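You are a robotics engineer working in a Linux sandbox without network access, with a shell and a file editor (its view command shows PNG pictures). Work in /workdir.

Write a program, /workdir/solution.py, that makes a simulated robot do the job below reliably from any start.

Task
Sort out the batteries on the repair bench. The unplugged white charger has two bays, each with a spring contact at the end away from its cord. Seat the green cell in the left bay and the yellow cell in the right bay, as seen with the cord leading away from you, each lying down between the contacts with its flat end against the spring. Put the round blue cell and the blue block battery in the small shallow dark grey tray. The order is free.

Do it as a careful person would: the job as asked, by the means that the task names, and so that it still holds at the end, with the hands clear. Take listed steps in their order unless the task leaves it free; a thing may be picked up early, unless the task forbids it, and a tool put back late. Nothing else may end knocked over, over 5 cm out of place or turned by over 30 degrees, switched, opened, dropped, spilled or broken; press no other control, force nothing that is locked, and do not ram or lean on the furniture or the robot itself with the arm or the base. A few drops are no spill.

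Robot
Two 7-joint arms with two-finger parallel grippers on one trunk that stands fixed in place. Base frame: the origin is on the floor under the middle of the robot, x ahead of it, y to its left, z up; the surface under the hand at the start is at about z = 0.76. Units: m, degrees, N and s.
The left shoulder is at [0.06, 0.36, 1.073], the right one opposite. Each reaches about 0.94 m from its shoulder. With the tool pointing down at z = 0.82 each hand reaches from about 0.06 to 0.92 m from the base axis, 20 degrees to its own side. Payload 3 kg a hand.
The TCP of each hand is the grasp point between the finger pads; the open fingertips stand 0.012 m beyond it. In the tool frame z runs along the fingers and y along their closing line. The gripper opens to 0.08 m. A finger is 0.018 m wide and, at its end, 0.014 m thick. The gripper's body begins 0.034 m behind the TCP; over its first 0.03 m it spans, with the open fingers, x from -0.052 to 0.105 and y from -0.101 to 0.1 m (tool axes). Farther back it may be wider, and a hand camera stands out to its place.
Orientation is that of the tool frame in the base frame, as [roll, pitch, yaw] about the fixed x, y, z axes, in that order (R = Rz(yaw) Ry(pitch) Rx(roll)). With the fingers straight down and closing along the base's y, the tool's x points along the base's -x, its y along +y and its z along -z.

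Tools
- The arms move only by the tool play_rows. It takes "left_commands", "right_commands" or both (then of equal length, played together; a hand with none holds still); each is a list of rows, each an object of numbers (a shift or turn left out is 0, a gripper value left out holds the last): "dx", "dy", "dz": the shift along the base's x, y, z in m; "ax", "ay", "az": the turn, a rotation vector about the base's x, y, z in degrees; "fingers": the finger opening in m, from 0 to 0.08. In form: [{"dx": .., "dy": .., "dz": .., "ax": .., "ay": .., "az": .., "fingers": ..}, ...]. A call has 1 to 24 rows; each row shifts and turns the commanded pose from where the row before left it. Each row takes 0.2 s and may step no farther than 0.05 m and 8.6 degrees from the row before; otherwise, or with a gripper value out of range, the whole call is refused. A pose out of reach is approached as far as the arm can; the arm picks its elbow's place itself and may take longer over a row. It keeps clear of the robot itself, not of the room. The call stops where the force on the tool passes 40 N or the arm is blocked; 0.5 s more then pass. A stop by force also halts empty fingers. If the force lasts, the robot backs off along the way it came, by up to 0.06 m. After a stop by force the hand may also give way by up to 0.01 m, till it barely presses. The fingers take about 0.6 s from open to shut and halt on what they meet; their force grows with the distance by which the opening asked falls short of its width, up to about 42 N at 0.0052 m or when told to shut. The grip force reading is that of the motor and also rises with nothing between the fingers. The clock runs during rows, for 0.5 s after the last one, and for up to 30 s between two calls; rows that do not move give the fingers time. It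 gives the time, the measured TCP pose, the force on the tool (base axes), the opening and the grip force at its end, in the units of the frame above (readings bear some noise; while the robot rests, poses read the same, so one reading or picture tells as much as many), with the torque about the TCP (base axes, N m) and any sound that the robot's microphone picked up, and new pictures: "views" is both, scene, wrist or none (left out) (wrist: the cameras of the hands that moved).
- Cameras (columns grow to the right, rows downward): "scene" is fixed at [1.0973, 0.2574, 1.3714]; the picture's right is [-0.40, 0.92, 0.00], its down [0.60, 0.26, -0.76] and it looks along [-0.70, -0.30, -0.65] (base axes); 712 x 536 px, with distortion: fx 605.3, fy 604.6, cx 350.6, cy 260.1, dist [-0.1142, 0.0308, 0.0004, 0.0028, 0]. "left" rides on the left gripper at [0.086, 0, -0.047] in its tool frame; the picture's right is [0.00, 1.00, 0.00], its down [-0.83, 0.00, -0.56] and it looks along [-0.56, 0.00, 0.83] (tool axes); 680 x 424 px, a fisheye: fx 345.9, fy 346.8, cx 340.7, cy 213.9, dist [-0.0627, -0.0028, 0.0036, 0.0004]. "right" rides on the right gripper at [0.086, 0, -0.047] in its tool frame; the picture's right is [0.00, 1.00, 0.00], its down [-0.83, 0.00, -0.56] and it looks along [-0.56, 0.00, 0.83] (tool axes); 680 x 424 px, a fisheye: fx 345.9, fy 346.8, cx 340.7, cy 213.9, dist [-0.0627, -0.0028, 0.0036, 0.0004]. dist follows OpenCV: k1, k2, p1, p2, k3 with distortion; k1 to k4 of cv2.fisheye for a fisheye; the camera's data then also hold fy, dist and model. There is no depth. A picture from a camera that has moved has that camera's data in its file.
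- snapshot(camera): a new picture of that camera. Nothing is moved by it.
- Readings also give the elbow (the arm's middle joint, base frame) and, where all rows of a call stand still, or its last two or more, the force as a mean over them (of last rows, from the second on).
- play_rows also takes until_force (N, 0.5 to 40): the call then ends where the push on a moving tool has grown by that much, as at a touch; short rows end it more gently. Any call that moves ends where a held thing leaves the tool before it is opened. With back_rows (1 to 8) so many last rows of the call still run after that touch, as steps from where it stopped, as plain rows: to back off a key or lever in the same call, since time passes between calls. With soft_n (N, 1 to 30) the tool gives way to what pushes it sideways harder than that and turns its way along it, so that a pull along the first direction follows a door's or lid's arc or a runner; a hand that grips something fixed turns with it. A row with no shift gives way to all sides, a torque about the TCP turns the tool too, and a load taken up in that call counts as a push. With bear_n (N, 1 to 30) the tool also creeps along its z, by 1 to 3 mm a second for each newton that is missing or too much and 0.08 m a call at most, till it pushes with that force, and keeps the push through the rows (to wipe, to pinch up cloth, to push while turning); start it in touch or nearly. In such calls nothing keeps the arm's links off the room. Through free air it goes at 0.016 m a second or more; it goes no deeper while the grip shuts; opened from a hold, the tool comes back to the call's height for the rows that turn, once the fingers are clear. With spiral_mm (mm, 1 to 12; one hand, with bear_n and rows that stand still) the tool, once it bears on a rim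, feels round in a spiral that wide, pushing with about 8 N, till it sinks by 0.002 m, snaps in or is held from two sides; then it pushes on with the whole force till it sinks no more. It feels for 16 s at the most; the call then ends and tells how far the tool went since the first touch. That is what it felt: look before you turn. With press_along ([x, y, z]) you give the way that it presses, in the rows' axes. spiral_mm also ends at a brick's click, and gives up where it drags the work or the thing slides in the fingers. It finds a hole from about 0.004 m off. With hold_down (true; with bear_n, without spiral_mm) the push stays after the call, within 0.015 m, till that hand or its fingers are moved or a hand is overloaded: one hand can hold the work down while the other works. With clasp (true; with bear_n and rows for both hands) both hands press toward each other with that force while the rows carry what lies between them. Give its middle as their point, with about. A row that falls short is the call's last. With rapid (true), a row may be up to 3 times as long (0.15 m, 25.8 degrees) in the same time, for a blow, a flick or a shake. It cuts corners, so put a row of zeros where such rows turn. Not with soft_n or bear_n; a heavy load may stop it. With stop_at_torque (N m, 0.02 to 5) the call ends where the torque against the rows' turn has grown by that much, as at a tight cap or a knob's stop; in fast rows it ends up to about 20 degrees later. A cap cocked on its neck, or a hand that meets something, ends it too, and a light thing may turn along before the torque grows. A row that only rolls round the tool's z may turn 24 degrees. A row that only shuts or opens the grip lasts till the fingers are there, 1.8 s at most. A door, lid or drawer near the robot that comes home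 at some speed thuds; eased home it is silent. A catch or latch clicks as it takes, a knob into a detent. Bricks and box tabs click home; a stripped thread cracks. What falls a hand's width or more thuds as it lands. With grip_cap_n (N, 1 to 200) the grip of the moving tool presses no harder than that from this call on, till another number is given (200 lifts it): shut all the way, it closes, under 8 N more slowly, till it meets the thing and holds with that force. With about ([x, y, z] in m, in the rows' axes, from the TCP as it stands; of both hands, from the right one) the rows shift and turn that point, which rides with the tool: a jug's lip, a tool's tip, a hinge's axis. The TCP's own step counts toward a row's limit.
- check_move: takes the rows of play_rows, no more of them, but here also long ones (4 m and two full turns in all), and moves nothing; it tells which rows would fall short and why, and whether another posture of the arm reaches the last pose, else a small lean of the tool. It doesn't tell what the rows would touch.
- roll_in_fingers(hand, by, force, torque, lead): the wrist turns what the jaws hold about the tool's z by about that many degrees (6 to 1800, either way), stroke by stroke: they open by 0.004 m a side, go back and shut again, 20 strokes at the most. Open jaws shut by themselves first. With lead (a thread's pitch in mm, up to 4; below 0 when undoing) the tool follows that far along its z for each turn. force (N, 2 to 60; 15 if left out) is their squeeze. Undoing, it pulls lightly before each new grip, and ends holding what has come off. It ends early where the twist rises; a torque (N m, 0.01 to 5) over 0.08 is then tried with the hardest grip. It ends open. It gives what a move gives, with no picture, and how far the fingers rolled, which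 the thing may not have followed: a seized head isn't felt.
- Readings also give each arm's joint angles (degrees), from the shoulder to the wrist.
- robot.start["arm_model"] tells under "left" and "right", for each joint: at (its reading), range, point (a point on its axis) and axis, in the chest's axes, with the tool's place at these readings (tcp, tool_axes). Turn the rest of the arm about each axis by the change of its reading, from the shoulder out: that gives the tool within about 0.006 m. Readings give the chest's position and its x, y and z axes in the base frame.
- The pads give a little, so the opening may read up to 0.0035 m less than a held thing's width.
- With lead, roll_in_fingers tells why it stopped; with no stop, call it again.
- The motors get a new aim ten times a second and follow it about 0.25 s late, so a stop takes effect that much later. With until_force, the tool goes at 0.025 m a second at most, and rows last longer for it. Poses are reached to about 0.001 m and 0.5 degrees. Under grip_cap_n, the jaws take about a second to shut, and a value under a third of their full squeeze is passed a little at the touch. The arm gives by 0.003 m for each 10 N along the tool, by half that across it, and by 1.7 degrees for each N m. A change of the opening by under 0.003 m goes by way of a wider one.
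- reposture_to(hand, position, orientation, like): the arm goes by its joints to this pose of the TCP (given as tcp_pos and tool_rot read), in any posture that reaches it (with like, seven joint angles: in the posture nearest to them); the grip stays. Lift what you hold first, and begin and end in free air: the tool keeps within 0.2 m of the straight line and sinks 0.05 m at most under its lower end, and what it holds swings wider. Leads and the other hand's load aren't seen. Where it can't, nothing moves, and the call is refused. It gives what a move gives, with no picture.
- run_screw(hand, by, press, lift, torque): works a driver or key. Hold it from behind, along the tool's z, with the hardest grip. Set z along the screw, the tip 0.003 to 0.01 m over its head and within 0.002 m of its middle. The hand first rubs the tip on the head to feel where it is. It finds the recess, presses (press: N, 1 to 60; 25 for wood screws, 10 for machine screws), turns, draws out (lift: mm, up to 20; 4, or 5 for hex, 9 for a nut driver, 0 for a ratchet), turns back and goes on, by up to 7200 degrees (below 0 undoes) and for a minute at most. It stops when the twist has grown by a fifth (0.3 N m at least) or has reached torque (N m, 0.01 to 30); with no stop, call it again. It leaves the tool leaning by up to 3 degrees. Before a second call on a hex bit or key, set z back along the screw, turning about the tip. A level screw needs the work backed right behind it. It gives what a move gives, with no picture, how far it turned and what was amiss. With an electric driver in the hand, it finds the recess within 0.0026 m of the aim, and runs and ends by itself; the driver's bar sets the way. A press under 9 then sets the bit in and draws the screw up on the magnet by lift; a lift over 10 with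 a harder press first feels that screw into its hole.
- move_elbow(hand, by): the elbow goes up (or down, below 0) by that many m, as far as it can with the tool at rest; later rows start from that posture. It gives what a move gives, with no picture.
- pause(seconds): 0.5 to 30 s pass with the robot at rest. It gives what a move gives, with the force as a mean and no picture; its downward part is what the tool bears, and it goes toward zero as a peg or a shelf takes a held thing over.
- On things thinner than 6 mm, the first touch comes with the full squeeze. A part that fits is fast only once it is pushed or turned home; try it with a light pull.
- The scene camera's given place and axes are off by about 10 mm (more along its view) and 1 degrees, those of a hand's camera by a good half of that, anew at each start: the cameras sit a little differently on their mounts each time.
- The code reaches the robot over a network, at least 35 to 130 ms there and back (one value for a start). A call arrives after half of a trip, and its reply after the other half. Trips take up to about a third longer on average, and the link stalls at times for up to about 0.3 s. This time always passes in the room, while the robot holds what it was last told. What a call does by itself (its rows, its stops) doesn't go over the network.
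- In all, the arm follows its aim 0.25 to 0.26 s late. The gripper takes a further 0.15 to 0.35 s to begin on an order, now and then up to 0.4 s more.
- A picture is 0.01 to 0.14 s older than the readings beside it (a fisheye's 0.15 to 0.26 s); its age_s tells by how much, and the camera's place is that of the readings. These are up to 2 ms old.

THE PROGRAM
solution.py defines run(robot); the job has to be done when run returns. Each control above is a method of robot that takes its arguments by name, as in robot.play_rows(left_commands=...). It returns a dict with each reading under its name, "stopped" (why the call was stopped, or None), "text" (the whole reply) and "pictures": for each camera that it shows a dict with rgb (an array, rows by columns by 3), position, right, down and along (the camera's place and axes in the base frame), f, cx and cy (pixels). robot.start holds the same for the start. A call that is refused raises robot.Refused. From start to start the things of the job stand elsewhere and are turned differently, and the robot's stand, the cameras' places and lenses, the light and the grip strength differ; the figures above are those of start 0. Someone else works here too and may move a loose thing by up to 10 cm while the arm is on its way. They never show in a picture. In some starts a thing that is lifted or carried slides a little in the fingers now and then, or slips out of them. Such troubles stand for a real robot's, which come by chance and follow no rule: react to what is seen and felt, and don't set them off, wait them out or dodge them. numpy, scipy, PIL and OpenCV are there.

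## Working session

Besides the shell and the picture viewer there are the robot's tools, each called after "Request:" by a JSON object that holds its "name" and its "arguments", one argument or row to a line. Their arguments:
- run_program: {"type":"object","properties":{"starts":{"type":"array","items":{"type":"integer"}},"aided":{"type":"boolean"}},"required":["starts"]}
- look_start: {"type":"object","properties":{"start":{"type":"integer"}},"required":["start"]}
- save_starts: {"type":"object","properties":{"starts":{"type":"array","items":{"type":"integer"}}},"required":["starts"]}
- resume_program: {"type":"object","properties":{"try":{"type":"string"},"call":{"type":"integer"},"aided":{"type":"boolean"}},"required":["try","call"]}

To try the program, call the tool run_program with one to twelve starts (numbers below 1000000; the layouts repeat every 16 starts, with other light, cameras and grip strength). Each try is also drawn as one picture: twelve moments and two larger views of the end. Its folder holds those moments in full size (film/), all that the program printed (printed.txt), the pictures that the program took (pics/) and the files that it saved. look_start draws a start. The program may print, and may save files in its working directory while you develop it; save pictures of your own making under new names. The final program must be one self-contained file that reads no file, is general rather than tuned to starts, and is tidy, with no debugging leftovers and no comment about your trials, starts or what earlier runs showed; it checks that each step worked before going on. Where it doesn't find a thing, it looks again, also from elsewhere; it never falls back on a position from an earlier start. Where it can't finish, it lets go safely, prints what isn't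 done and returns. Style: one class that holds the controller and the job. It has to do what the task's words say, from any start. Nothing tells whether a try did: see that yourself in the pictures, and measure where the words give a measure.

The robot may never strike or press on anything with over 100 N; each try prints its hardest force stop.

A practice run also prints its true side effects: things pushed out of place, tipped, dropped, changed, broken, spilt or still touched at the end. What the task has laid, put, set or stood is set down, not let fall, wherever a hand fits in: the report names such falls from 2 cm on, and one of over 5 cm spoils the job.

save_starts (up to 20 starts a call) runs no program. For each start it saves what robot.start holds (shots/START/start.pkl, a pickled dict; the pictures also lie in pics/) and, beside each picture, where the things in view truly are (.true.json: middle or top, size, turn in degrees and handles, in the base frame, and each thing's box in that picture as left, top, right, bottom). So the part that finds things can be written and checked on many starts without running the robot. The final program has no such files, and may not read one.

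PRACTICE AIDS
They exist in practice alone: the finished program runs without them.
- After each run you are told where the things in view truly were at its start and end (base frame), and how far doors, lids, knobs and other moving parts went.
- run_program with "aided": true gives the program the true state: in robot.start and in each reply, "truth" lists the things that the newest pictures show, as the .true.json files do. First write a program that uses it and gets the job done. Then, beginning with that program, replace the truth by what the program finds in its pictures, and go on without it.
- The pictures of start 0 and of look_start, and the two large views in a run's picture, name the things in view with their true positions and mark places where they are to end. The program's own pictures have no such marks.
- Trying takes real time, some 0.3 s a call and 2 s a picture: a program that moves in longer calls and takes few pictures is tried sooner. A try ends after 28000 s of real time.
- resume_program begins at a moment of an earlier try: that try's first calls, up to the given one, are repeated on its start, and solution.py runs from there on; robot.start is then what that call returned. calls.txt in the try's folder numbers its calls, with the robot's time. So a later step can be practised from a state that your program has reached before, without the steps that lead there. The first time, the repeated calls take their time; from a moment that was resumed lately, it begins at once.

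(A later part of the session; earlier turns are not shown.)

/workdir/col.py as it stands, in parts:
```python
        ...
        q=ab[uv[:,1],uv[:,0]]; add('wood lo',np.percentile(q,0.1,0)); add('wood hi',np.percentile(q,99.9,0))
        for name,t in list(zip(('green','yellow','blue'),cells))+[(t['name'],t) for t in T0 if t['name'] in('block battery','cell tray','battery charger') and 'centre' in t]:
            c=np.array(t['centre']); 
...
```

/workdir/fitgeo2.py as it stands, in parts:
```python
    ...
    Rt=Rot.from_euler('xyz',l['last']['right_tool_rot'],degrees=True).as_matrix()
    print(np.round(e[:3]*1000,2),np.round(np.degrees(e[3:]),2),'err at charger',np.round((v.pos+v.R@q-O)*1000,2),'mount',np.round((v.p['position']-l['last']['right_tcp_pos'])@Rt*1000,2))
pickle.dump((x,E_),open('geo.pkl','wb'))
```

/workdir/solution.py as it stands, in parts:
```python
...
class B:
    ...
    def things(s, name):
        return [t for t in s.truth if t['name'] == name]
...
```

```bash
cd /workdir
cat > p1_vision.py <<'E'
"""Sorts the batteries on the repair bench.

The hand cameras are calibrated on the charger, and every thing is located by fitting its
outline. A cell enters its bay button first: the button is set against the fixed contact, the
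flat end is lowered down the spring's ramp, and the shut fingertips press the cell home. The
blue batteries are set down in the tray by touch.

Lengths are in metres and angles in degrees. A pose is a 4 x 4 matrix in the base frame.
"""
from itertools import product
from types import SimpleNamespace

import cv2
import numpy as np
from numpy.linalg import inv, norm
from scipy.optimize import least_squares
from scipy.spatial.transform import Rotation

MM = 0.001
BENCH_Z = 0.76

# The loose things. A cell's x axis runs from its flat end to its button.
CELL_RADIUS = 7.1 * MM
CELL_SIZE = np.array([49.3, 14.2, 14.2]) * MM
BUTTON_X = 25.85 * MM
BLOCK_SIZE = np.array([26.5, 17.5, 45.5]) * MM
BLOCK_TERMINALS = 3 * MM
TRAY_SIZE = np.array([100, 70, 12]) * MM
TRAY_INSIDE = np.array([47, 32]) * MM
TRAY_FLOOR = 4 * MM
GREEN, YELLOW, BLUE, BLOCK, TRAY = "green cell", "yellow cell", "blue cell", "block battery", "tray"
CELLS = (GREEN, YELLOW, BLUE)
COLOUR = {GREEN: "green", YELLOW: "yellow", BLUE: "blue", BLOCK: "blue", TRAY: "grey"}
SIZES = {GREEN: [CELL_SIZE], YELLOW: [CELL_SIZE], BLUE: [CELL_SIZE], TRAY: [TRAY_SIZE],
         BLOCK: [BLOCK_SIZE, BLOCK_SIZE[[2, 0, 1]], BLOCK_SIZE[[2, 1, 0]]]}

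# The charger, as boxes. Its origin is on the deck between the bays, and x points to the cord.
DECK = 26 * MM
BAY_Y = {GREEN: 25 * MM, YELLOW: -25 * MM}
CONTACT_X = 25.25 * MM
CHARGER_BODY = np.array([[[-43, -57.5, -26], [87, 57.5, 0]]]) * MM
CHARGER_BLACK = np.array(
    [[[43.3, -32.1, 0], [77.1, 41.6, 0.2]],
     [[27.6, -44.5, 0], [31.1, 44.5, 10.2]],
     [[-35.3, -44.5, 0], [-32.6, 44.5, 7.1]]]
    + [[[-26.1, y - 1.05, 0], [27.6, y + 1.05, 4.3]] for y in (-35.7, -14.25, 14.25, 35.7)]) * MM
CHARGER_METAL = np.array(
    [[[25.2, y - 6, 0], [29.2, y + 6, 12.3]] for y in (-25, 25)]
    + [[[-28.5, y - 6, 0], [-21.5, y + 6, 16.6]] for y in (-25, 25)]) * MM

# The hand, as boxes in the tool frame. The finger's are measured from its pad.
FINGER = np.array([[[-9, 0, -8], [9, 14, 12]], [[-10.5, 3, -36], [10.5, 27, -12]]]) * MM
HAND = np.array([[[-32, -104, -125], [32, 104, -34]],
                 [[-53, -22, -85], [-32, 22, -34]],
                 [[32, -20, -75], [108, 20, -34]],
                 [[-60, -70, -250], [60, 70, -110]]]) * MM
WIDE = 0.08


# ---------------------------------------------------------------- geometry

def frame(position=(0, 0, 0), turn=(0, 0, 0)):
    """The pose with this position and this rotation vector."""
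    pose = np.eye(4)
    pose[:3, :3] = cv2.Rodrigues(np.radians(np.asarray(turn, float)))[0]
    pose[:3, 3] = position
    return pose


def transform(pose, points):
    return np.asarray(points) @ pose[:3, :3].T + pose[:3, 3]


def raised(pose, height):
    return frame((0, 0, height)) @ pose


def nudged(pose, change, axes=np.eye(3)):
    """The pose shifted and turned about its own origin, along the given axes."""
    result = frame(turn=axes @ change[3:]) @ pose
    result[:3, 3] = pose[:3, 3] + axes @ change[:3]
    return result


def difference(start, end):
    """The shift and the rotation vector that lead from one pose to another."""
    turn = Rotation.from_matrix(end[:3, :3] @ start[:3, :3].T).as_rotvec(degrees=True)
    return end[:3, 3] - start[:3, 3], turn


def bearing(vector):
    return np.degrees(np.arctan2(vector[1], vector[0]))


def wrapped(angle):
    return (angle + 180) % 360 - 180


def unit(vectors):
    return vectors / (norm(vectors, axis=-1, keepdims=True) + 1e-12)


def box_points(boxes, spacing):
    """Points all over the faces of some boxes."""
    points = []
    for low, high in boxes:
        ticks = [np.linspace(a, b, int(np.ceil((b - a) / spacing)) + 1) for a, b in zip(low, high)]
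        grid = np.stack(np.meshgrid(*ticks), -1).reshape(-1, 3)
        points.append(grid[((grid == low) | (grid == high)).any(1)])
    return np.vstack(points)


FINGER_POINTS = np.vstack([box_points(FINGER[:1], 3.6 * MM), box_points(FINGER[1:], 8 * MM)])
HAND_POINTS = np.vstack([box_points(HAND[:3], 14 * MM), box_points(HAND[3:], 30 * MM)])
CHARGER_POINTS = box_points(np.vstack([CHARGER_BODY, CHARGER_BLACK, CHARGER_METAL]), 30 * MM)


def fingers_at(opening):
    """The points of the two fingers at this opening."""
    finger = FINGER_POINTS + (0, opening / 2, 0)
    return finger, finger * (1, -1, 1)


def make_thing(name, size, pose):
    """A loose thing, with the corner points whose hull is its outline."""
    if name in CELLS:
        angles = np.linspace(0, 2 * np.pi, 24, endpoint=False)
        rings = product((-1, 1), ((0, 0.6 * MM), (0.6 * MM, 0)))
        corners = [(end * (size[0] / 2 - back), (CELL_RADIUS - inset) * np.cos(angle),
                    (CELL_RADIUS - inset) * np.sin(angle))
                   for end, (back, inset) in rings for angle in angles]
    else:
        corners = [(size / 2 - bevel) * signs for signs in product((-1, 1), repeat=3)
                   for bevel in ((1.5 * MM, 0, 0), (0, 1.5 * MM, 0))]
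    return SimpleNamespace(name=name, size=size, pose=pose, corners=np.array(corners),
                           button_known=False)


def moved_to(thing, pose):
    return SimpleNamespace(**{**vars(thing), "pose": pose})


def corners_of(thing):
    return transform(thing.pose, thing.corners)


def rays_hit(origin, rays, boxes):
    """Whether each ray from the origin meets any of the boxes."""
    with np.errstate(all="ignore"):
        spans = (boxes - origin) / rays[:, None, None, :]
    near, far = spans.min(2).max(2), spans.max(2).min(2)
    return ((near <= far) & (far > 0)).any(1)


def solve(residuals, spread):
    """The change, within about the given spread, that robustly minimises pixel residuals."""
    spread = np.asarray(spread, float)
    basis = np.diag(spread)[:, spread > 0]
    fit = least_squares(lambda x: np.r_[residuals(basis @ (x - 1)), 0.5 * (x - 1)],
                        np.ones(basis.shape[1]), loss="soft_l1", f_scale=0.5,
                        diff_step=1e-4, ftol=1e-4, max_nfev=30)
    return basis @ (fit.x - 1)


# ---------------------------------------------------------------- pictures

def lens_gain(picture, angle):
    return np.polyval(np.r_[picture["dist"][3::-1], 1], angle ** 2)


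def project(view, points):
    """The pixels of points, through the fisheye lens."""
    picture = view.picture
    local = (np.asarray(points) - view.pose[:3, 3]) @ view.pose[:3, :3]
    radius = np.hypot(local[..., 0], local[..., 1]) + 1e-12
    angle = np.arctan2(radius, local[..., 2])
    scale = angle * lens_gain(picture, angle) / radius
    return (local[..., :2] * scale[..., None] * (picture["f"], picture["fy"])
            + (picture["cx"], picture["cy"]))


def pixel_rays(view, pixels):
    """The directions, in the base frame, in which pixels look."""
    picture = view.picture
    flat = (pixels - (picture["cx"], picture["cy"])) / (picture["f"], picture["fy"])
    angle = radius = norm(flat, axis=-1)
    for _ in range(8):
        angle = radius / lens_gain(picture, angle)
    return np.c_[unit(flat) * np.sin(angle)[:, None], np.cos(angle)] @ view.pose[:3, :3].T


def sample(image, pixels):
    """The image's values on a grid of pixels; zero outside of it."""
    pixels = np.clip(pixels, -9, 9999).astype(np.float32)
    return cv2.remap(image.astype(np.float32, copy=False), pixels[..., 0], pixels[..., 1],
                     cv2.INTER_LINEAR)


def disc(radius):
    return cv2.getStructuringElement(cv2.MORPH_ELLIPSE, (2 * radius + 1, 2 * radius + 1))


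def grown(mask, radius):
    return cv2.dilate(mask.astype(np.uint8), disc(radius)) > 0


def hull_mask(view, pixels):
    mask = np.zeros(view.rgb.shape[:2], np.uint8)
    hull = cv2.convexHull(np.round(np.clip(pixels, -2000, 2000) * 16).astype(np.int32))
    return cv2.fillConvexPoly(mask, hull, 1, shift=4) > 0


def tangent_axes(direction):
    """Three orthogonal columns, the last of them along the direction."""
    across = unit(np.cross(direction, np.eye(3)[np.argmin(abs(direction))]))
    return np.c_[across, np.cross(direction, across), direction]


def flatten(rays, axes):
    """Where rays cut the plane at unit distance along the last of the axes."""
    local = rays @ axes
    return local[:, :2] / np.maximum(local[:, 2:], 1e-3)


def hull_order(points):
    return cv2.convexHull(points.astype(np.float32), returnPoints=False)[:, 0]


def silhouette(view, points):
    """The pixels that the convex body with these points covers."""
    rays = points - view.pose[:3, 3]
    rim = points[hull_order(flatten(rays, tangent_axes(unit(rays.mean(0)))))]
    rim = np.linspace(rim, np.roll(rim, -1, 0), 6, endpoint=False, axis=1).reshape(-1, 3)
    outline = np.round(np.clip(project(view, rim), -2000, 2000) * 16).astype(np.int32)
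    return cv2.fillPoly(np.zeros(view.rgb.shape[:2], np.uint8), [outline], 1, shift=4) > 0


def colour_masks(rgb, clear):
    """Sorts the pixels by their tint relative to the bench's wood, whatever the light."""
    logs = np.log(cv2.GaussianBlur(rgb, (0, 0), 0.8) + 4)
    tint = np.dstack([logs[..., 0] - logs[..., 1], logs[..., 2] - logs[..., 1]])
    wood = np.array([0.28, -0.58])
    tints = tint[clear][::7]
    for width in (0.25, 0.12):
        near = norm(tints - wood, axis=1) < width
        if near.any():
            wood = np.median(tints[near], axis=0)
    red, blue = np.moveaxis(tint - wood, -1, 0)
    return {"wood": (abs(red) < 0.14) & (abs(blue) < 0.23),
            "green": (red < -0.36) & (blue < -0.75 * red - 0.2),
            "yellow": (blue < -0.27) & (abs(red) < 0.22),
            "blue": (blue > 0.66) & (red < -0.33),
            "grey": (blue > 0.23) & (blue < 0.62) & (red < -0.08) & (red > -0.38)}


def make_view(picture, mount, tool, opening):
    """A hand camera's picture, with its corrected pose and the pixels that show the room."""
    given = frame(picture["position"])
    axes = np.c_[picture["right"], picture["down"], picture["along"]]
    given[:3, :3] = Rotation.from_matrix(axes).as_matrix()
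    view = SimpleNamespace(picture=picture, rgb=picture["rgb"].astype(np.float32), tool=tool,
                           pose=given if mount is None else given @ mount)
    rows, columns = np.indices(view.rgb.shape[:2])
    view.clear = np.hypot(columns - picture["cx"], rows - picture["cy"]) < 0.98 * picture["f"]
    view.clear[[0, -1]] = view.clear[:, [0, -1]] = False
    for finger in fingers_at(opening):
        shape = silhouette(view, transform(tool, finger))
        view.clear &= ~grown(shape, 25 if mount is None else 5)
    view.masks = colour_masks(view.rgb, view.clear)
    return view


def seen_from(view, pose):
    return SimpleNamespace(**{**vars(view), "pose": pose})


# ---------------------------------------------------------------- finding the loose things

def trace_blob(view, pixels, clear):
    """The convex outline of a patch of colour, to a fraction of a pixel, where it is in view."""
    hull = cv2.convexHull(pixels)
    area = hull_mask(view, pixels)
    pixels = pixels[::max(1, len(pixels) // 150)]
    on_hull = np.array([cv2.pointPolygonTest(hull, (float(x), float(y)), True) < 1.8
                        for x, y in pixels])
    pixels = pixels[on_hull & ~grown(~clear, 3)[pixels[:, 1], pixels[:, 0]]]
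    if len(pixels) < 16:
        return None
    down, right = np.gradient(cv2.GaussianBlur(area.astype(np.float32), (0, 0), 2))
    outward = -unit(np.dstack([right, down])[pixels[:, 1], pixels[:, 0]])
    edge = pixels + 0.5 * outward
    steps = np.linspace(-2.5, 2.5, 11)
    for _ in range(2):
        colours = sample(view.rgb, edge[:, None] + steps[:, None] * outward[:, None])
        colours = colours - colours[:, :1]
        contrast = colours[:, -1:]
        outside = (colours * contrast).sum(2) / ((contrast ** 2).sum(2) + 1e-6)
        edge = edge + 5.5 * (0.5 - np.clip(outside, 0, 1).mean(1))[:, None] * outward
    rays = pixel_rays(view, edge)
    axes = tangent_axes(unit(rays.mean(0)))
    return SimpleNamespace(view=view, area=area, clear=clear, axes=axes, edge=flatten(rays, axes))


def find_blobs(view, name, clear):
    """The outlines of all solid patches of a thing's colour."""
    mask = (view.masks[COLOUR[name]] & clear).astype(np.uint8)
    mask = cv2.morphologyEx(mask, cv2.MORPH_CLOSE, disc(2))
    mask = cv2.morphologyEx(mask, cv2.MORPH_OPEN, disc(4 if name == TRAY else 1))
    contours = cv2.findContours(mask, cv2.RETR_EXTERNAL, cv2.CHAIN_APPROX_NONE)[0]
    smallest = 900 if name == TRAY else 110
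    blobs = [trace_blob(view, contour[:, 0], clear) for contour in contours
             if cv2.contourArea(contour) > max(smallest, cv2.contourArea(cv2.convexHull(contour)) / 3)]
    return [blob for blob in blobs if blob]


def outline_errors(blob, points):
    """How many pixels each edge point of a blob lies outside the body with these points."""
    flat = flatten(points - blob.view.pose[:3, 3], blob.axes)
    rim = flat[hull_order(flat)]
    outward = unit(np.roll(rim, -1, 0) - rim)[:, ::-1] * (1, -1)
    return (blob.edge @ outward.T - (rim * outward).sum(1)).max(1) * blob.view.picture["f"]


def fit_thing(thing, blobs, spread, axes=np.eye(3)):
    """The thing, moved so that its outline lies on the blobs."""
    def residuals(change):
        points = transform(nudged(thing.pose, change, axes), thing.corners)
        return np.concatenate([outline_errors(blob, points) for blob in blobs])

    return moved_to(thing, nudged(thing.pose, solve(residuals, spread), axes))


def agreement(thing, blob):
    """From 0 to 1: how well a thing in this pose explains a blob."""
    points = corners_of(thing)
    shape = silhouette(blob.view, points)
    if (shape & blob.clear).sum() < 0.35 * shape.sum():
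        return 0.0
    overlap = (shape & blob.area & blob.clear).sum() / ((shape | blob.area) & blob.clear).sum()
    on_edge = np.mean(abs(outline_errors(blob, points)) < 1 + 0.012 * np.sqrt(shape.sum()))
    return min(overlap, 0.25 + 0.75 * on_edge)


def explain_blob(name, blob):
    """The best resting pose of a thing for a blob, with its agreement."""
    eye, ray = blob.view.pose[:3, 3], blob.axes[:, 2]
    best = (0.0, None)
    if ray[2] > -0.3:
        return best
    for size in SIZES[name]:
        rest = BENCH_Z + size[2] / 2
        place = eye + ray * (rest - eye[2]) / ray[2]
        thing = make_thing(name, size, frame(place))
        guesses = [moved_to(thing, frame(place, (0, 0, yaw))) for yaw in range(0, 180, 15)]
        misfit = np.array([abs(outline_errors(blob, corners_of(guess))).mean() for guess in guesses])
        dips = np.flatnonzero((misfit <= np.roll(misfit, 1)) & (misfit <= np.roll(misfit, -1)))
        for index in dips:
            guess = guesses[index]
            if not 0.4 < blob.area.sum() / (silhouette(blob.view, corners_of(guess)).sum() + 1) < 3:
                continue
            guess = fit_thing(guess, [blob], (0.03, 0.03, 0, 0, 0, 30))
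            guess = fit_thing(guess, [blob], (0.03, 0.03, 0.004, 0, 0, 30))
            height = guess.pose[2, 3] - rest
            slack = 0.002 + 0.05 * (eye[2] - rest)
            if -slack < height < slack + (0 if name == TRAY else 0.045):
                best = max(best, (agreement(guess, blob) - abs(height), guess), key=lambda b: b[0])
    return best


def button_contrast(view, cell):
    """How much the middle of the end that faces the camera differs in tint from its rim."""
    end = np.sign((view.pose[:3, 3] - cell.pose[:3, 3]) @ cell.pose[:3, 0])

    def tint(proud, radii, angles):
        points = [(end * (cell.size[0] / 2 + proud), radius * np.cos(angle), radius * np.sin(angle))
                  for radius in radii for angle in np.radians(angles)]
        colour = sample(view.rgb, project(view, transform(cell.pose, points))[None])[0].mean(0)
        return np.log(colour + 4) - np.log(colour + 4).mean()

    middle = tint(0.8 * MM, (0.7 * MM, 1.6 * MM), range(0, 360, 45))
    rim = tint(0, (4.7 * MM, 5.5 * MM), range(-15, 196, 15))
    return (rim - middle) @ unit(rim)


# ---------------------------------------------------------------- finding the charger

def guess_charger(view):
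    """The pose in which the charger's top best matches the picture, seen as from above."""
    step = 2.5 * MM
    x, y = np.meshgrid(np.arange(0.3, 1.1, step), np.arange(-0.6, 0.6, step))
    pixels = project(view, np.dstack([x, y, np.full_like(x, BENCH_Z + DECK)]))
    brightness = view.rgb[..., 1] / np.median(view.rgb[..., 1][view.clear])
    white = sample(np.minimum(brightness, 1) ** 2 * (view.masks["grey"] & view.clear), pixels)
    half = 34
    window = np.dstack(np.meshgrid(*[np.arange(-half, half + 1) * step] * 2, 0)).reshape(-1, 3)
    middle = CHARGER_BODY[0].mean(0) * (1, 1, 0)
    best = (-np.inf, None)
    for yaw in range(0, 360, 6):
        local = transform(frame(middle, (0, 0, -yaw)), window)[:, None, :2]
        body, black = [((local > boxes[:, 0, :2] - MM) & (local < boxes[:, 1, :2] + MM)).all(2).any(1)
                       for boxes in (CHARGER_BODY, CHARGER_BLACK)]
        pattern = (body & ~black).reshape(2 * half + 1, -1).astype(np.float32)
        pattern = cv2.GaussianBlur(pattern, (0, 0), 1.2)
        scores = cv2.matchTemplate(white, pattern - pattern.mean(), cv2.TM_CCORR)
        _, score, _, (column, row) = cv2.minMaxLoc(scores)
        place = (x[0, column + half], y[row + half, 0], BENCH_Z + DECK)
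        best = max(best, (score, frame(place, (0, 0, yaw)) @ frame(-middle)), key=lambda b: b[0])
    return best[1]


def charger_edges(view, charger):
    """The points at which black parts stand out against the white deck, and the way to the white."""
    eye = transform(inv(charger), view.pose[:3, 3])
    edges = []
    for box, axis, ends in product(CHARGER_BLACK, range(3), product((0, 1), repeat=2)):
        others = [k for k in range(3) if k != axis]
        point, out = np.zeros(3), np.zeros(3)
        point[others], out[others] = box[ends, others], 2 * np.array(ends) - 1
        if ((eye - point) * out > 0).sum() == 1:
            for point[axis] in np.arange(box[0, axis] + MM, box[1, axis] - MM, 2 * MM):
                edges.append((point.copy(), np.eye(3)[axis], out))
    points, along, out = np.swapaxes(edges, 0, 1)
    rays = points - eye
    across = unit(np.cross(rays, along))
    across *= (np.sign((across * out).sum(1)) * norm(rays, axis=1) / view.picture["f"])[:, None]
    usable = ~rays_hit(eye, rays - 2 * across, CHARGER_METAL)
    for beside in (rays + 0.5 * across, rays + 3 * across):
        deck = (eye - beside * eye[2] / beside[:, 2:])[:, :2]
        usable &= ~rays_hit(eye, beside, np.vstack([CHARGER_BLACK, CHARGER_METAL]))
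        usable &= ((deck > CHARGER_BODY[0, 0, :2] + 4 * MM)
                   & (deck < CHARGER_BODY[0, 1, :2] - 4 * MM)).all(1)
    pixels, ahead, aside = [project(view, transform(charger, points + offset))
                            for offset in (0, along * MM, across)]
    normals = unit(ahead - pixels)[:, ::-1] * (1, -1)
    normals *= np.sign((normals * (aside - pixels)).sum(1))[:, None]
    covered = grown(~view.clear | view.masks["green"] | view.masks["yellow"], 4)
    usable &= sample(~covered, pixels[None])[0] > 0.99
    return points[usable], pixels[usable], normals[usable]


def match_edges(view, charger, reach):
    """Looks for each edge point of the charger within so many pixels of where it should be."""
    points, pixels, normals = charger_edges(view, charger)
    if len(points) < 40:
        return None
    steps = np.arange(-reach - 2, reach + 2.1, 0.25)
    line = pixels[:, None] + steps[:, None] * normals[:, None]
    sideways = (normals[:, ::-1] * (1, -1))[:, None]
    grey = view.rgb.mean(2)
    profile = np.mean([sample(grey, line + k * sideways) for k in (-1, 0, 1)], axis=0)
    profile = cv2.GaussianBlur(profile, (9, 1), 1.6)
    slope = profile[:, 10:-6] - profile[:, 6:-10]
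    peaks = (slope >= np.roll(slope, 1, 1)) & (slope >= np.roll(slope, -1, 1))
    peaks[:, [0, -1]] = False
    strength = peaks * slope / (profile[:, :-16] + 10)
    offsets, found = steps[8:-8][strength.argmax(1)], strength.max(1) > 0.12
    return SimpleNamespace(points=points[found], normals=normals[found],
                           pixels=(pixels + offsets[:, None] * normals)[found],
                           share=np.mean(found & (abs(offsets) < 1.3)))


def edge_errors(view, charger, match):
    offsets = project(view, transform(charger, match.points)) - match.pixels
    errors = (offsets * match.normals).sum(1)
    return errors - np.clip(errors.sum() / max(len(errors), 1), -0.4, 0.4)


def fit_charger(view, charger, spread):
    """The charger's pose near a guess, from its edges; None if the picture does not bear it out."""
    pixels_per_mm = view.picture["f"] * MM / norm(view.pose[:3, 3] - charger[:3, 3])
    pose = charger
    for reach in (7, 4, 2, 1):
        match = match_edges(view, pose, max(2, round(reach * pixels_per_mm)))
        if match is None:
            return None
        change = solve(lambda c: edge_errors(view, nudged(charger, c), match), spread)
        pose = nudged(charger, change)
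    match = match_edges(view, pose, 3)
    return pose if match and match.share > 0.6 else None


def fit_mount(views, sightings):
    """The correction of a camera's mount under which its sightings of the charger agree.

    Gives the correction, the charger's pose and the error that remains, in pixels.
    """
    matches = [match_edges(view, pose, 2) for view, pose in zip(views, sightings)]
    start = frame((*sightings[0][:2, 3], BENCH_Z + DECK), (0, 0, bearing(sightings[0][:, 0])))

    def errors(change):
        mount, charger = frame(change[:3], change[3:6]), nudged(start, change[6:])
        return [edge_errors(seen_from(view, view.pose @ mount), charger, match)
                for view, match in zip(views, matches)]

    change = solve(lambda c: np.concatenate(errors(c)),
                   (0.01, 0.01, 0.01, 1, 1, 1, 0.02, 0.02, 0, 0, 0, 3))
    worst = max(np.median(abs(error)) for error in errors(change))
    return frame(change[:3], change[3:6]), nudged(start, change[6:]), worst
E
cat > t1.py <<'E'
from p1_vision import *
import pickle,json,time,sys
def tool(d,h):
    T=frame(d[h+'_tcp_pos']); T[:3,:3]=Rotation.from_euler('xyz',d[h+'_tool_rot'],degrees=True).as_matrix(); return T
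if __name__=='__main__':
  L=pickle.load(open('cal0.pkl','rb'))
  V=[make_view(l['reply']['pictures']['right'],None,tool(l['last'],'right'),0.08) for l in L[:14]]
  S=[]
  for v in V:
    t=time.time(); g=guess_charger(v); t1=time.time(); p=fit_charger(v,g,(0.02,0.02,0.01,1,1,5)); S.append(p)
    print(np.round(g[:3,3],4),round(bearing(g[:,0])),None if p is None else (np.round(p[:3,3],4),round(bearing(p[:,0]),1),round(match_edges(v,p,3).share,2)),round(t1-t,2),round(time.time()-t1,2))
  for idx in (range(14),(0,6,11),(13,6,11),(1,12,10),(2,5,9)):
    m,c,w=fit_mount([V[i] for i in idx],[S[i] for i in idx]); print(np.round(m[:3,3]*1000,2),np.round(difference(np.eye(4),m)[1],2),np.round(c[:3,3],4),round(bearing(c[:,0]),2),round(w,2))
  m,c,w=fit_mount([V[i] for i in (0,6,11)],[S[i] for i in (0,6,11)])
  pickle.dump(m,open('m0.pkl','wb'))
  for l in L[:16]+pickle.load(open('cal0b.pkl','rb')):
    if l['cam']!='right': continue
    v=make_view(l['reply']['pictures']['right'],m,tool(l['last'],'right'),l['last']['right_grip_width']); o=[]; t=time.time()
    for n in SIZES:
        for b in find_blobs(v,n,v.clear):
            s,th=explain_blob(n,b)
            if s>0.5: o.append(f"{n[:5]} {s:.2f} {np.round(th.pose[:3,3]*1000,1)} {bearing(th.pose[:,0])%180:.0f}")
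    print(round(time.time()-t,2),' | '.join(o))
E
python3 t1.py
```

```text
[ 0.7555 -0.0525  0.786 ] 0 (array([ 0.7592, -0.053 ,  0.7836]), np.float64(-0.3), np.float64(0.99)) 0.22 0.14
[ 0.758 -0.05   0.786] 0 (array([ 0.759 , -0.0525,  0.7834]), np.float64(-0.3), np.float64(1.0)) 0.24 0.17
[ 0.7555 -0.05    0.786 ] 0 (array([ 0.7566, -0.0527,  0.7837]), np.float64(-0.3), np.float64(0.98)) 0.22 0.17
[ 0.7555 -0.05    0.786 ] 0 (array([ 0.7552, -0.0508,  0.7836]), np.float64(-0.2), np.float64(0.99)) 0.24 0.17
[ 0.7555 -0.05    0.786 ] 0 (array([ 0.755 , -0.0513,  0.7841]), np.float64(-0.2), np.float64(0.94)) 0.2 0.15
[ 0.7605 -0.0525  0.786 ] 0 (array([ 0.7607, -0.0512,  0.7837]), np.float64(-0.4), np.float64(1.0)) 0.2 0.17
[ 0.7605 -0.05    0.786 ] 0 (array([ 0.761 , -0.0492,  0.7834]), np.float64(-0.4), np.float64(0.98)) 0.24 0.16
[ 0.7605 -0.05    0.786 ] 0 (array([ 0.761 , -0.0493,  0.7839]), np.float64(-0.2), np.float64(0.89)) 0.24 0.18
[ 0.7606 -0.0502  0.786 ] -6 (array([ 0.7614, -0.0494,  0.784 ]), np.float64(-0.3), np.float64(0.99)) 0.23 0.15
[ 0.758  -0.0475  0.786 ] 0 (array([ 0.7597, -0.0476,  0.7838]), np.float64(-0.3), np.float64(0.99)) 0.22 0.13
[ 0.758 -0.045  0.786] 0 (array([ 0.7575, -0.0471,  0.7836]), np.float64(-0.4), np.float64(0.97)) 0.24 0.18
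[ 0.758 -0.045  0.786] 0 (array([ 0.7582, -0.0472,  0.7839]), np.float64(-0.5), np.float64(1.0)) 0.23 0.17
[ 0.7605 -0.05    0.786 ] 0 (array([ 0.7605, -0.0493,  0.784 ]), np.float64(-0.3), np.float64(0.95)) 0.23 0.16
[ 0.7506 -0.0502  0.786 ] -6 (array([ 0.7591, -0.0533,  0.7838]), np.float64(-0.1), np.float64(0.93)) 0.2 0.17
[ 3.84  1.24 -2.46] [ 0.27 -0.42 -0.47] [ 0.758  -0.0502  0.786 ] -0.17 0.67
[ 2.79  0.96 -2.62] [ 0.21 -0.08 -1.14] [ 0.7581 -0.0504  0.786 ] 0.57 0.25
[ 4.49  1.23 -2.45] [ 0.2  -0.64 -0.26] [ 0.7579 -0.0501  0.786 ] -0.44 0.23
[ 4.23  1.08 -2.38] [ 0.23 -0.5  -0.59] [ 0.758  -0.0502  0.786 ] -0.08 0.24
[18.34  2.54 -1.48] [ 0.25 -5.92  7.67] [ 0.7581 -0.0501  0.786 ] -10.03 0.2
0.4 yello 0.84 [ 713.3 -186.3  760.8] 1 | blue  0.52 [ 879.4 -249.6  780.5] 113 | blue  0.75 [788.1 -44.  812.1] 91 | block 0.81 [ 919.7 -279.9  760.1] 89
0.52 green 0.91 [716.1 191.8 761.1] 141 | yello 0.76 [ 714.1 -188.   757.7] 2 | blue  0.78 [1048.   118.9  807.2] 180 | blue  0.68 [ 969.8 -285.3  765.3] 72 | block 0.67 [1160.9  169.8  767.6] 76 | block 0.62 [ 856.2 -200.   814.8] 63 | block 0.79 [653.  117.  782.7] 3
0.37 yello 0.85 [ 713.  -177.9  765. ] 2 | blue  0.61 [ 861.6 -174.   798.3] 61 | block 0.58 [ 849.1 -162.6  816.1] 61
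0.13 
0.21 
0.4 block 0.87 [650.4 129.4 775.7] 5
0.29 green 0.77 [710.8 198.9 762.6] 138
0.18 blue  0.60 [813.5 -33.6 788. ] 94
0.19 block 0.71 [830.6  -4.5 763.5] 97
0.31 yello 0.83 [ 707.  -183.3  760.2] 0 | block 0.82 [649.6 125.  776.8] 108
0.1 
0.26 green 0.81 [709.6 199.9 757.4] 140 | block 0.62 [ 893.7 -202.8  805.7] 51
0.21 green 0.82 [712.1 204.6 757. ] 139 | green 0.63 [866.7 134.4 801.4] 96
0.07 yello 0.89 [ 713.1 -185.3  762.8] 178
0.15 yello 0.93 [ 711.6 -180.4  763.5] 0 | blue  0.50 [855.3 -14.  765.1] 93 | blue  0.55 [ 648.7 -180.2  760.2] 22
0.13 yello 0.94 [ 757.7 -251.2  765. ] 111
0.61 green 0.88 [715.6 192.6 761.7] 140 | yello 0.85 [ 713.4 -184.6  759.8] 0 | tray 0.65 [1116.5 -220.6  763.8] 168 | block 0.70 [957.7 206.3 820.4] 9 | block 0.90 [653.4 132.6 768.1] 87
0.38 green 0.63 [858.4 103.2 806.6] 12 | green 0.52 [834.6 119.9 806.6] 100 | yello 0.86 [ 713.3 -185.6  762.9] 2 | blue  0.78 [ 822.9 -165.6  813.6] 85 | blue  0.74 [810.6 -50.4 794.2] 88
0.31 green 0.50 [823.9  95.4 816.2] 109 | yello 0.83 [ 712.  -184.5  761.9] 1 | block 0.73 [ 910.7 -262.9  770.9] 4
0.11 
0.11 
0.15 
0.04 
0.44 yello 0.89 [ 711.9 -181.   764.2] 0 | blue  0.51 [ 841.3 -220.4  808.8] 73 | blue  0.56 [ 801.6 -219.5  811. ] 83
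0.12 yello 0.90 [ 711.7 -180.4  765.6] 180
0.06 
0.17 blue  0.89 [ 634.4 -186.6  765.3] 22
0.27 yello 0.91 [ 711.5 -181.2  762.4] 0 | blue  0.74 [801.5 -54.8 791.9] 90 | blue  0.76 [ 640.2 -183.8  764.2] 22
0.26 yello 0.94 [ 713.7 -176.7  762.4] 1 | blue  0.93 [ 632.1 -183.5  762. ] 22
0.22 yello 0.92 [ 713.7 -177.3  762.8] 1 | blue  0.92 [ 632.1 -183.6  762.4] 22
```

```bash
cd /workdir && ls -la && wc -l p1_vision.py base.py
```

```text
total 33888
drwxr-xr-x  7 agent agent     4096 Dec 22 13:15 .
drwxr-xr-x 22 root  root      4096 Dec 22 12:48 ..
-rw-r--r--  1 agent agent     3219 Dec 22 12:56 base.py
-rw-r--r--  1 agent agent 21208992 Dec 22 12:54 cal0.pkl
-rw-r--r--  1 agent agent 13359263 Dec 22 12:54 cal0b.pkl
-rw-r--r--  1 agent agent      774 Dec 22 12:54 cam0.py
-rw-r--r--  1 agent agent     2075 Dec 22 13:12 col.py
-rw-r--r--  1 agent agent      208 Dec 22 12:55 corr0.npy
-rw-r--r--  1 agent agent     1401 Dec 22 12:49 e1.py
-rw-r--r--  1 agent agent     2013 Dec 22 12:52 e2.py
-rw-r--r--  1 agent agent     1623 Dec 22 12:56 e3.py
-rw-r--r--  1 agent agent     2048 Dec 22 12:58 e4.py
-rw-r--r--  1 agent agent     4056 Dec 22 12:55 fitgeo.py
-rw-r--r--  1 agent agent     1448 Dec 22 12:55 fitgeo2.py
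-rw-r--r--  1 agent agent     1089 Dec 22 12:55 geo.pkl
-rw-r--r--  1 agent agent      278 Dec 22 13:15 m0.pkl
-rw-r--r--  1 agent agent      534 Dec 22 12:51 mont.py
-rw-r--r--  1 agent agent      980 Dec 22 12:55 ov.py
-rw-r--r--  1 agent agent    22315 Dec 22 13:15 p1_vision.py
drwxr-xr-x  2 agent agent     4096 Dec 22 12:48 pics
drwxr-xr-x  6 agent agent     4096 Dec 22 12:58 runs
drwxr-xr-x 58 agent agent     4096 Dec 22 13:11 shots
-rw-r--r--  1 agent agent     5267 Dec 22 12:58 solution.py
drwxr-xr-x  3 agent agent     4096 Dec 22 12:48 start0
-rw-r--r--  1 agent agent     1510 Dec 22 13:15 t1.py
-rw-r--r--  1 agent agent      883 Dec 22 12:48 tab.py
drwxr-xr-x  2 agent agent     4096 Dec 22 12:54 v
  498 p1_vision.py
   57 base.py
  555 total
```

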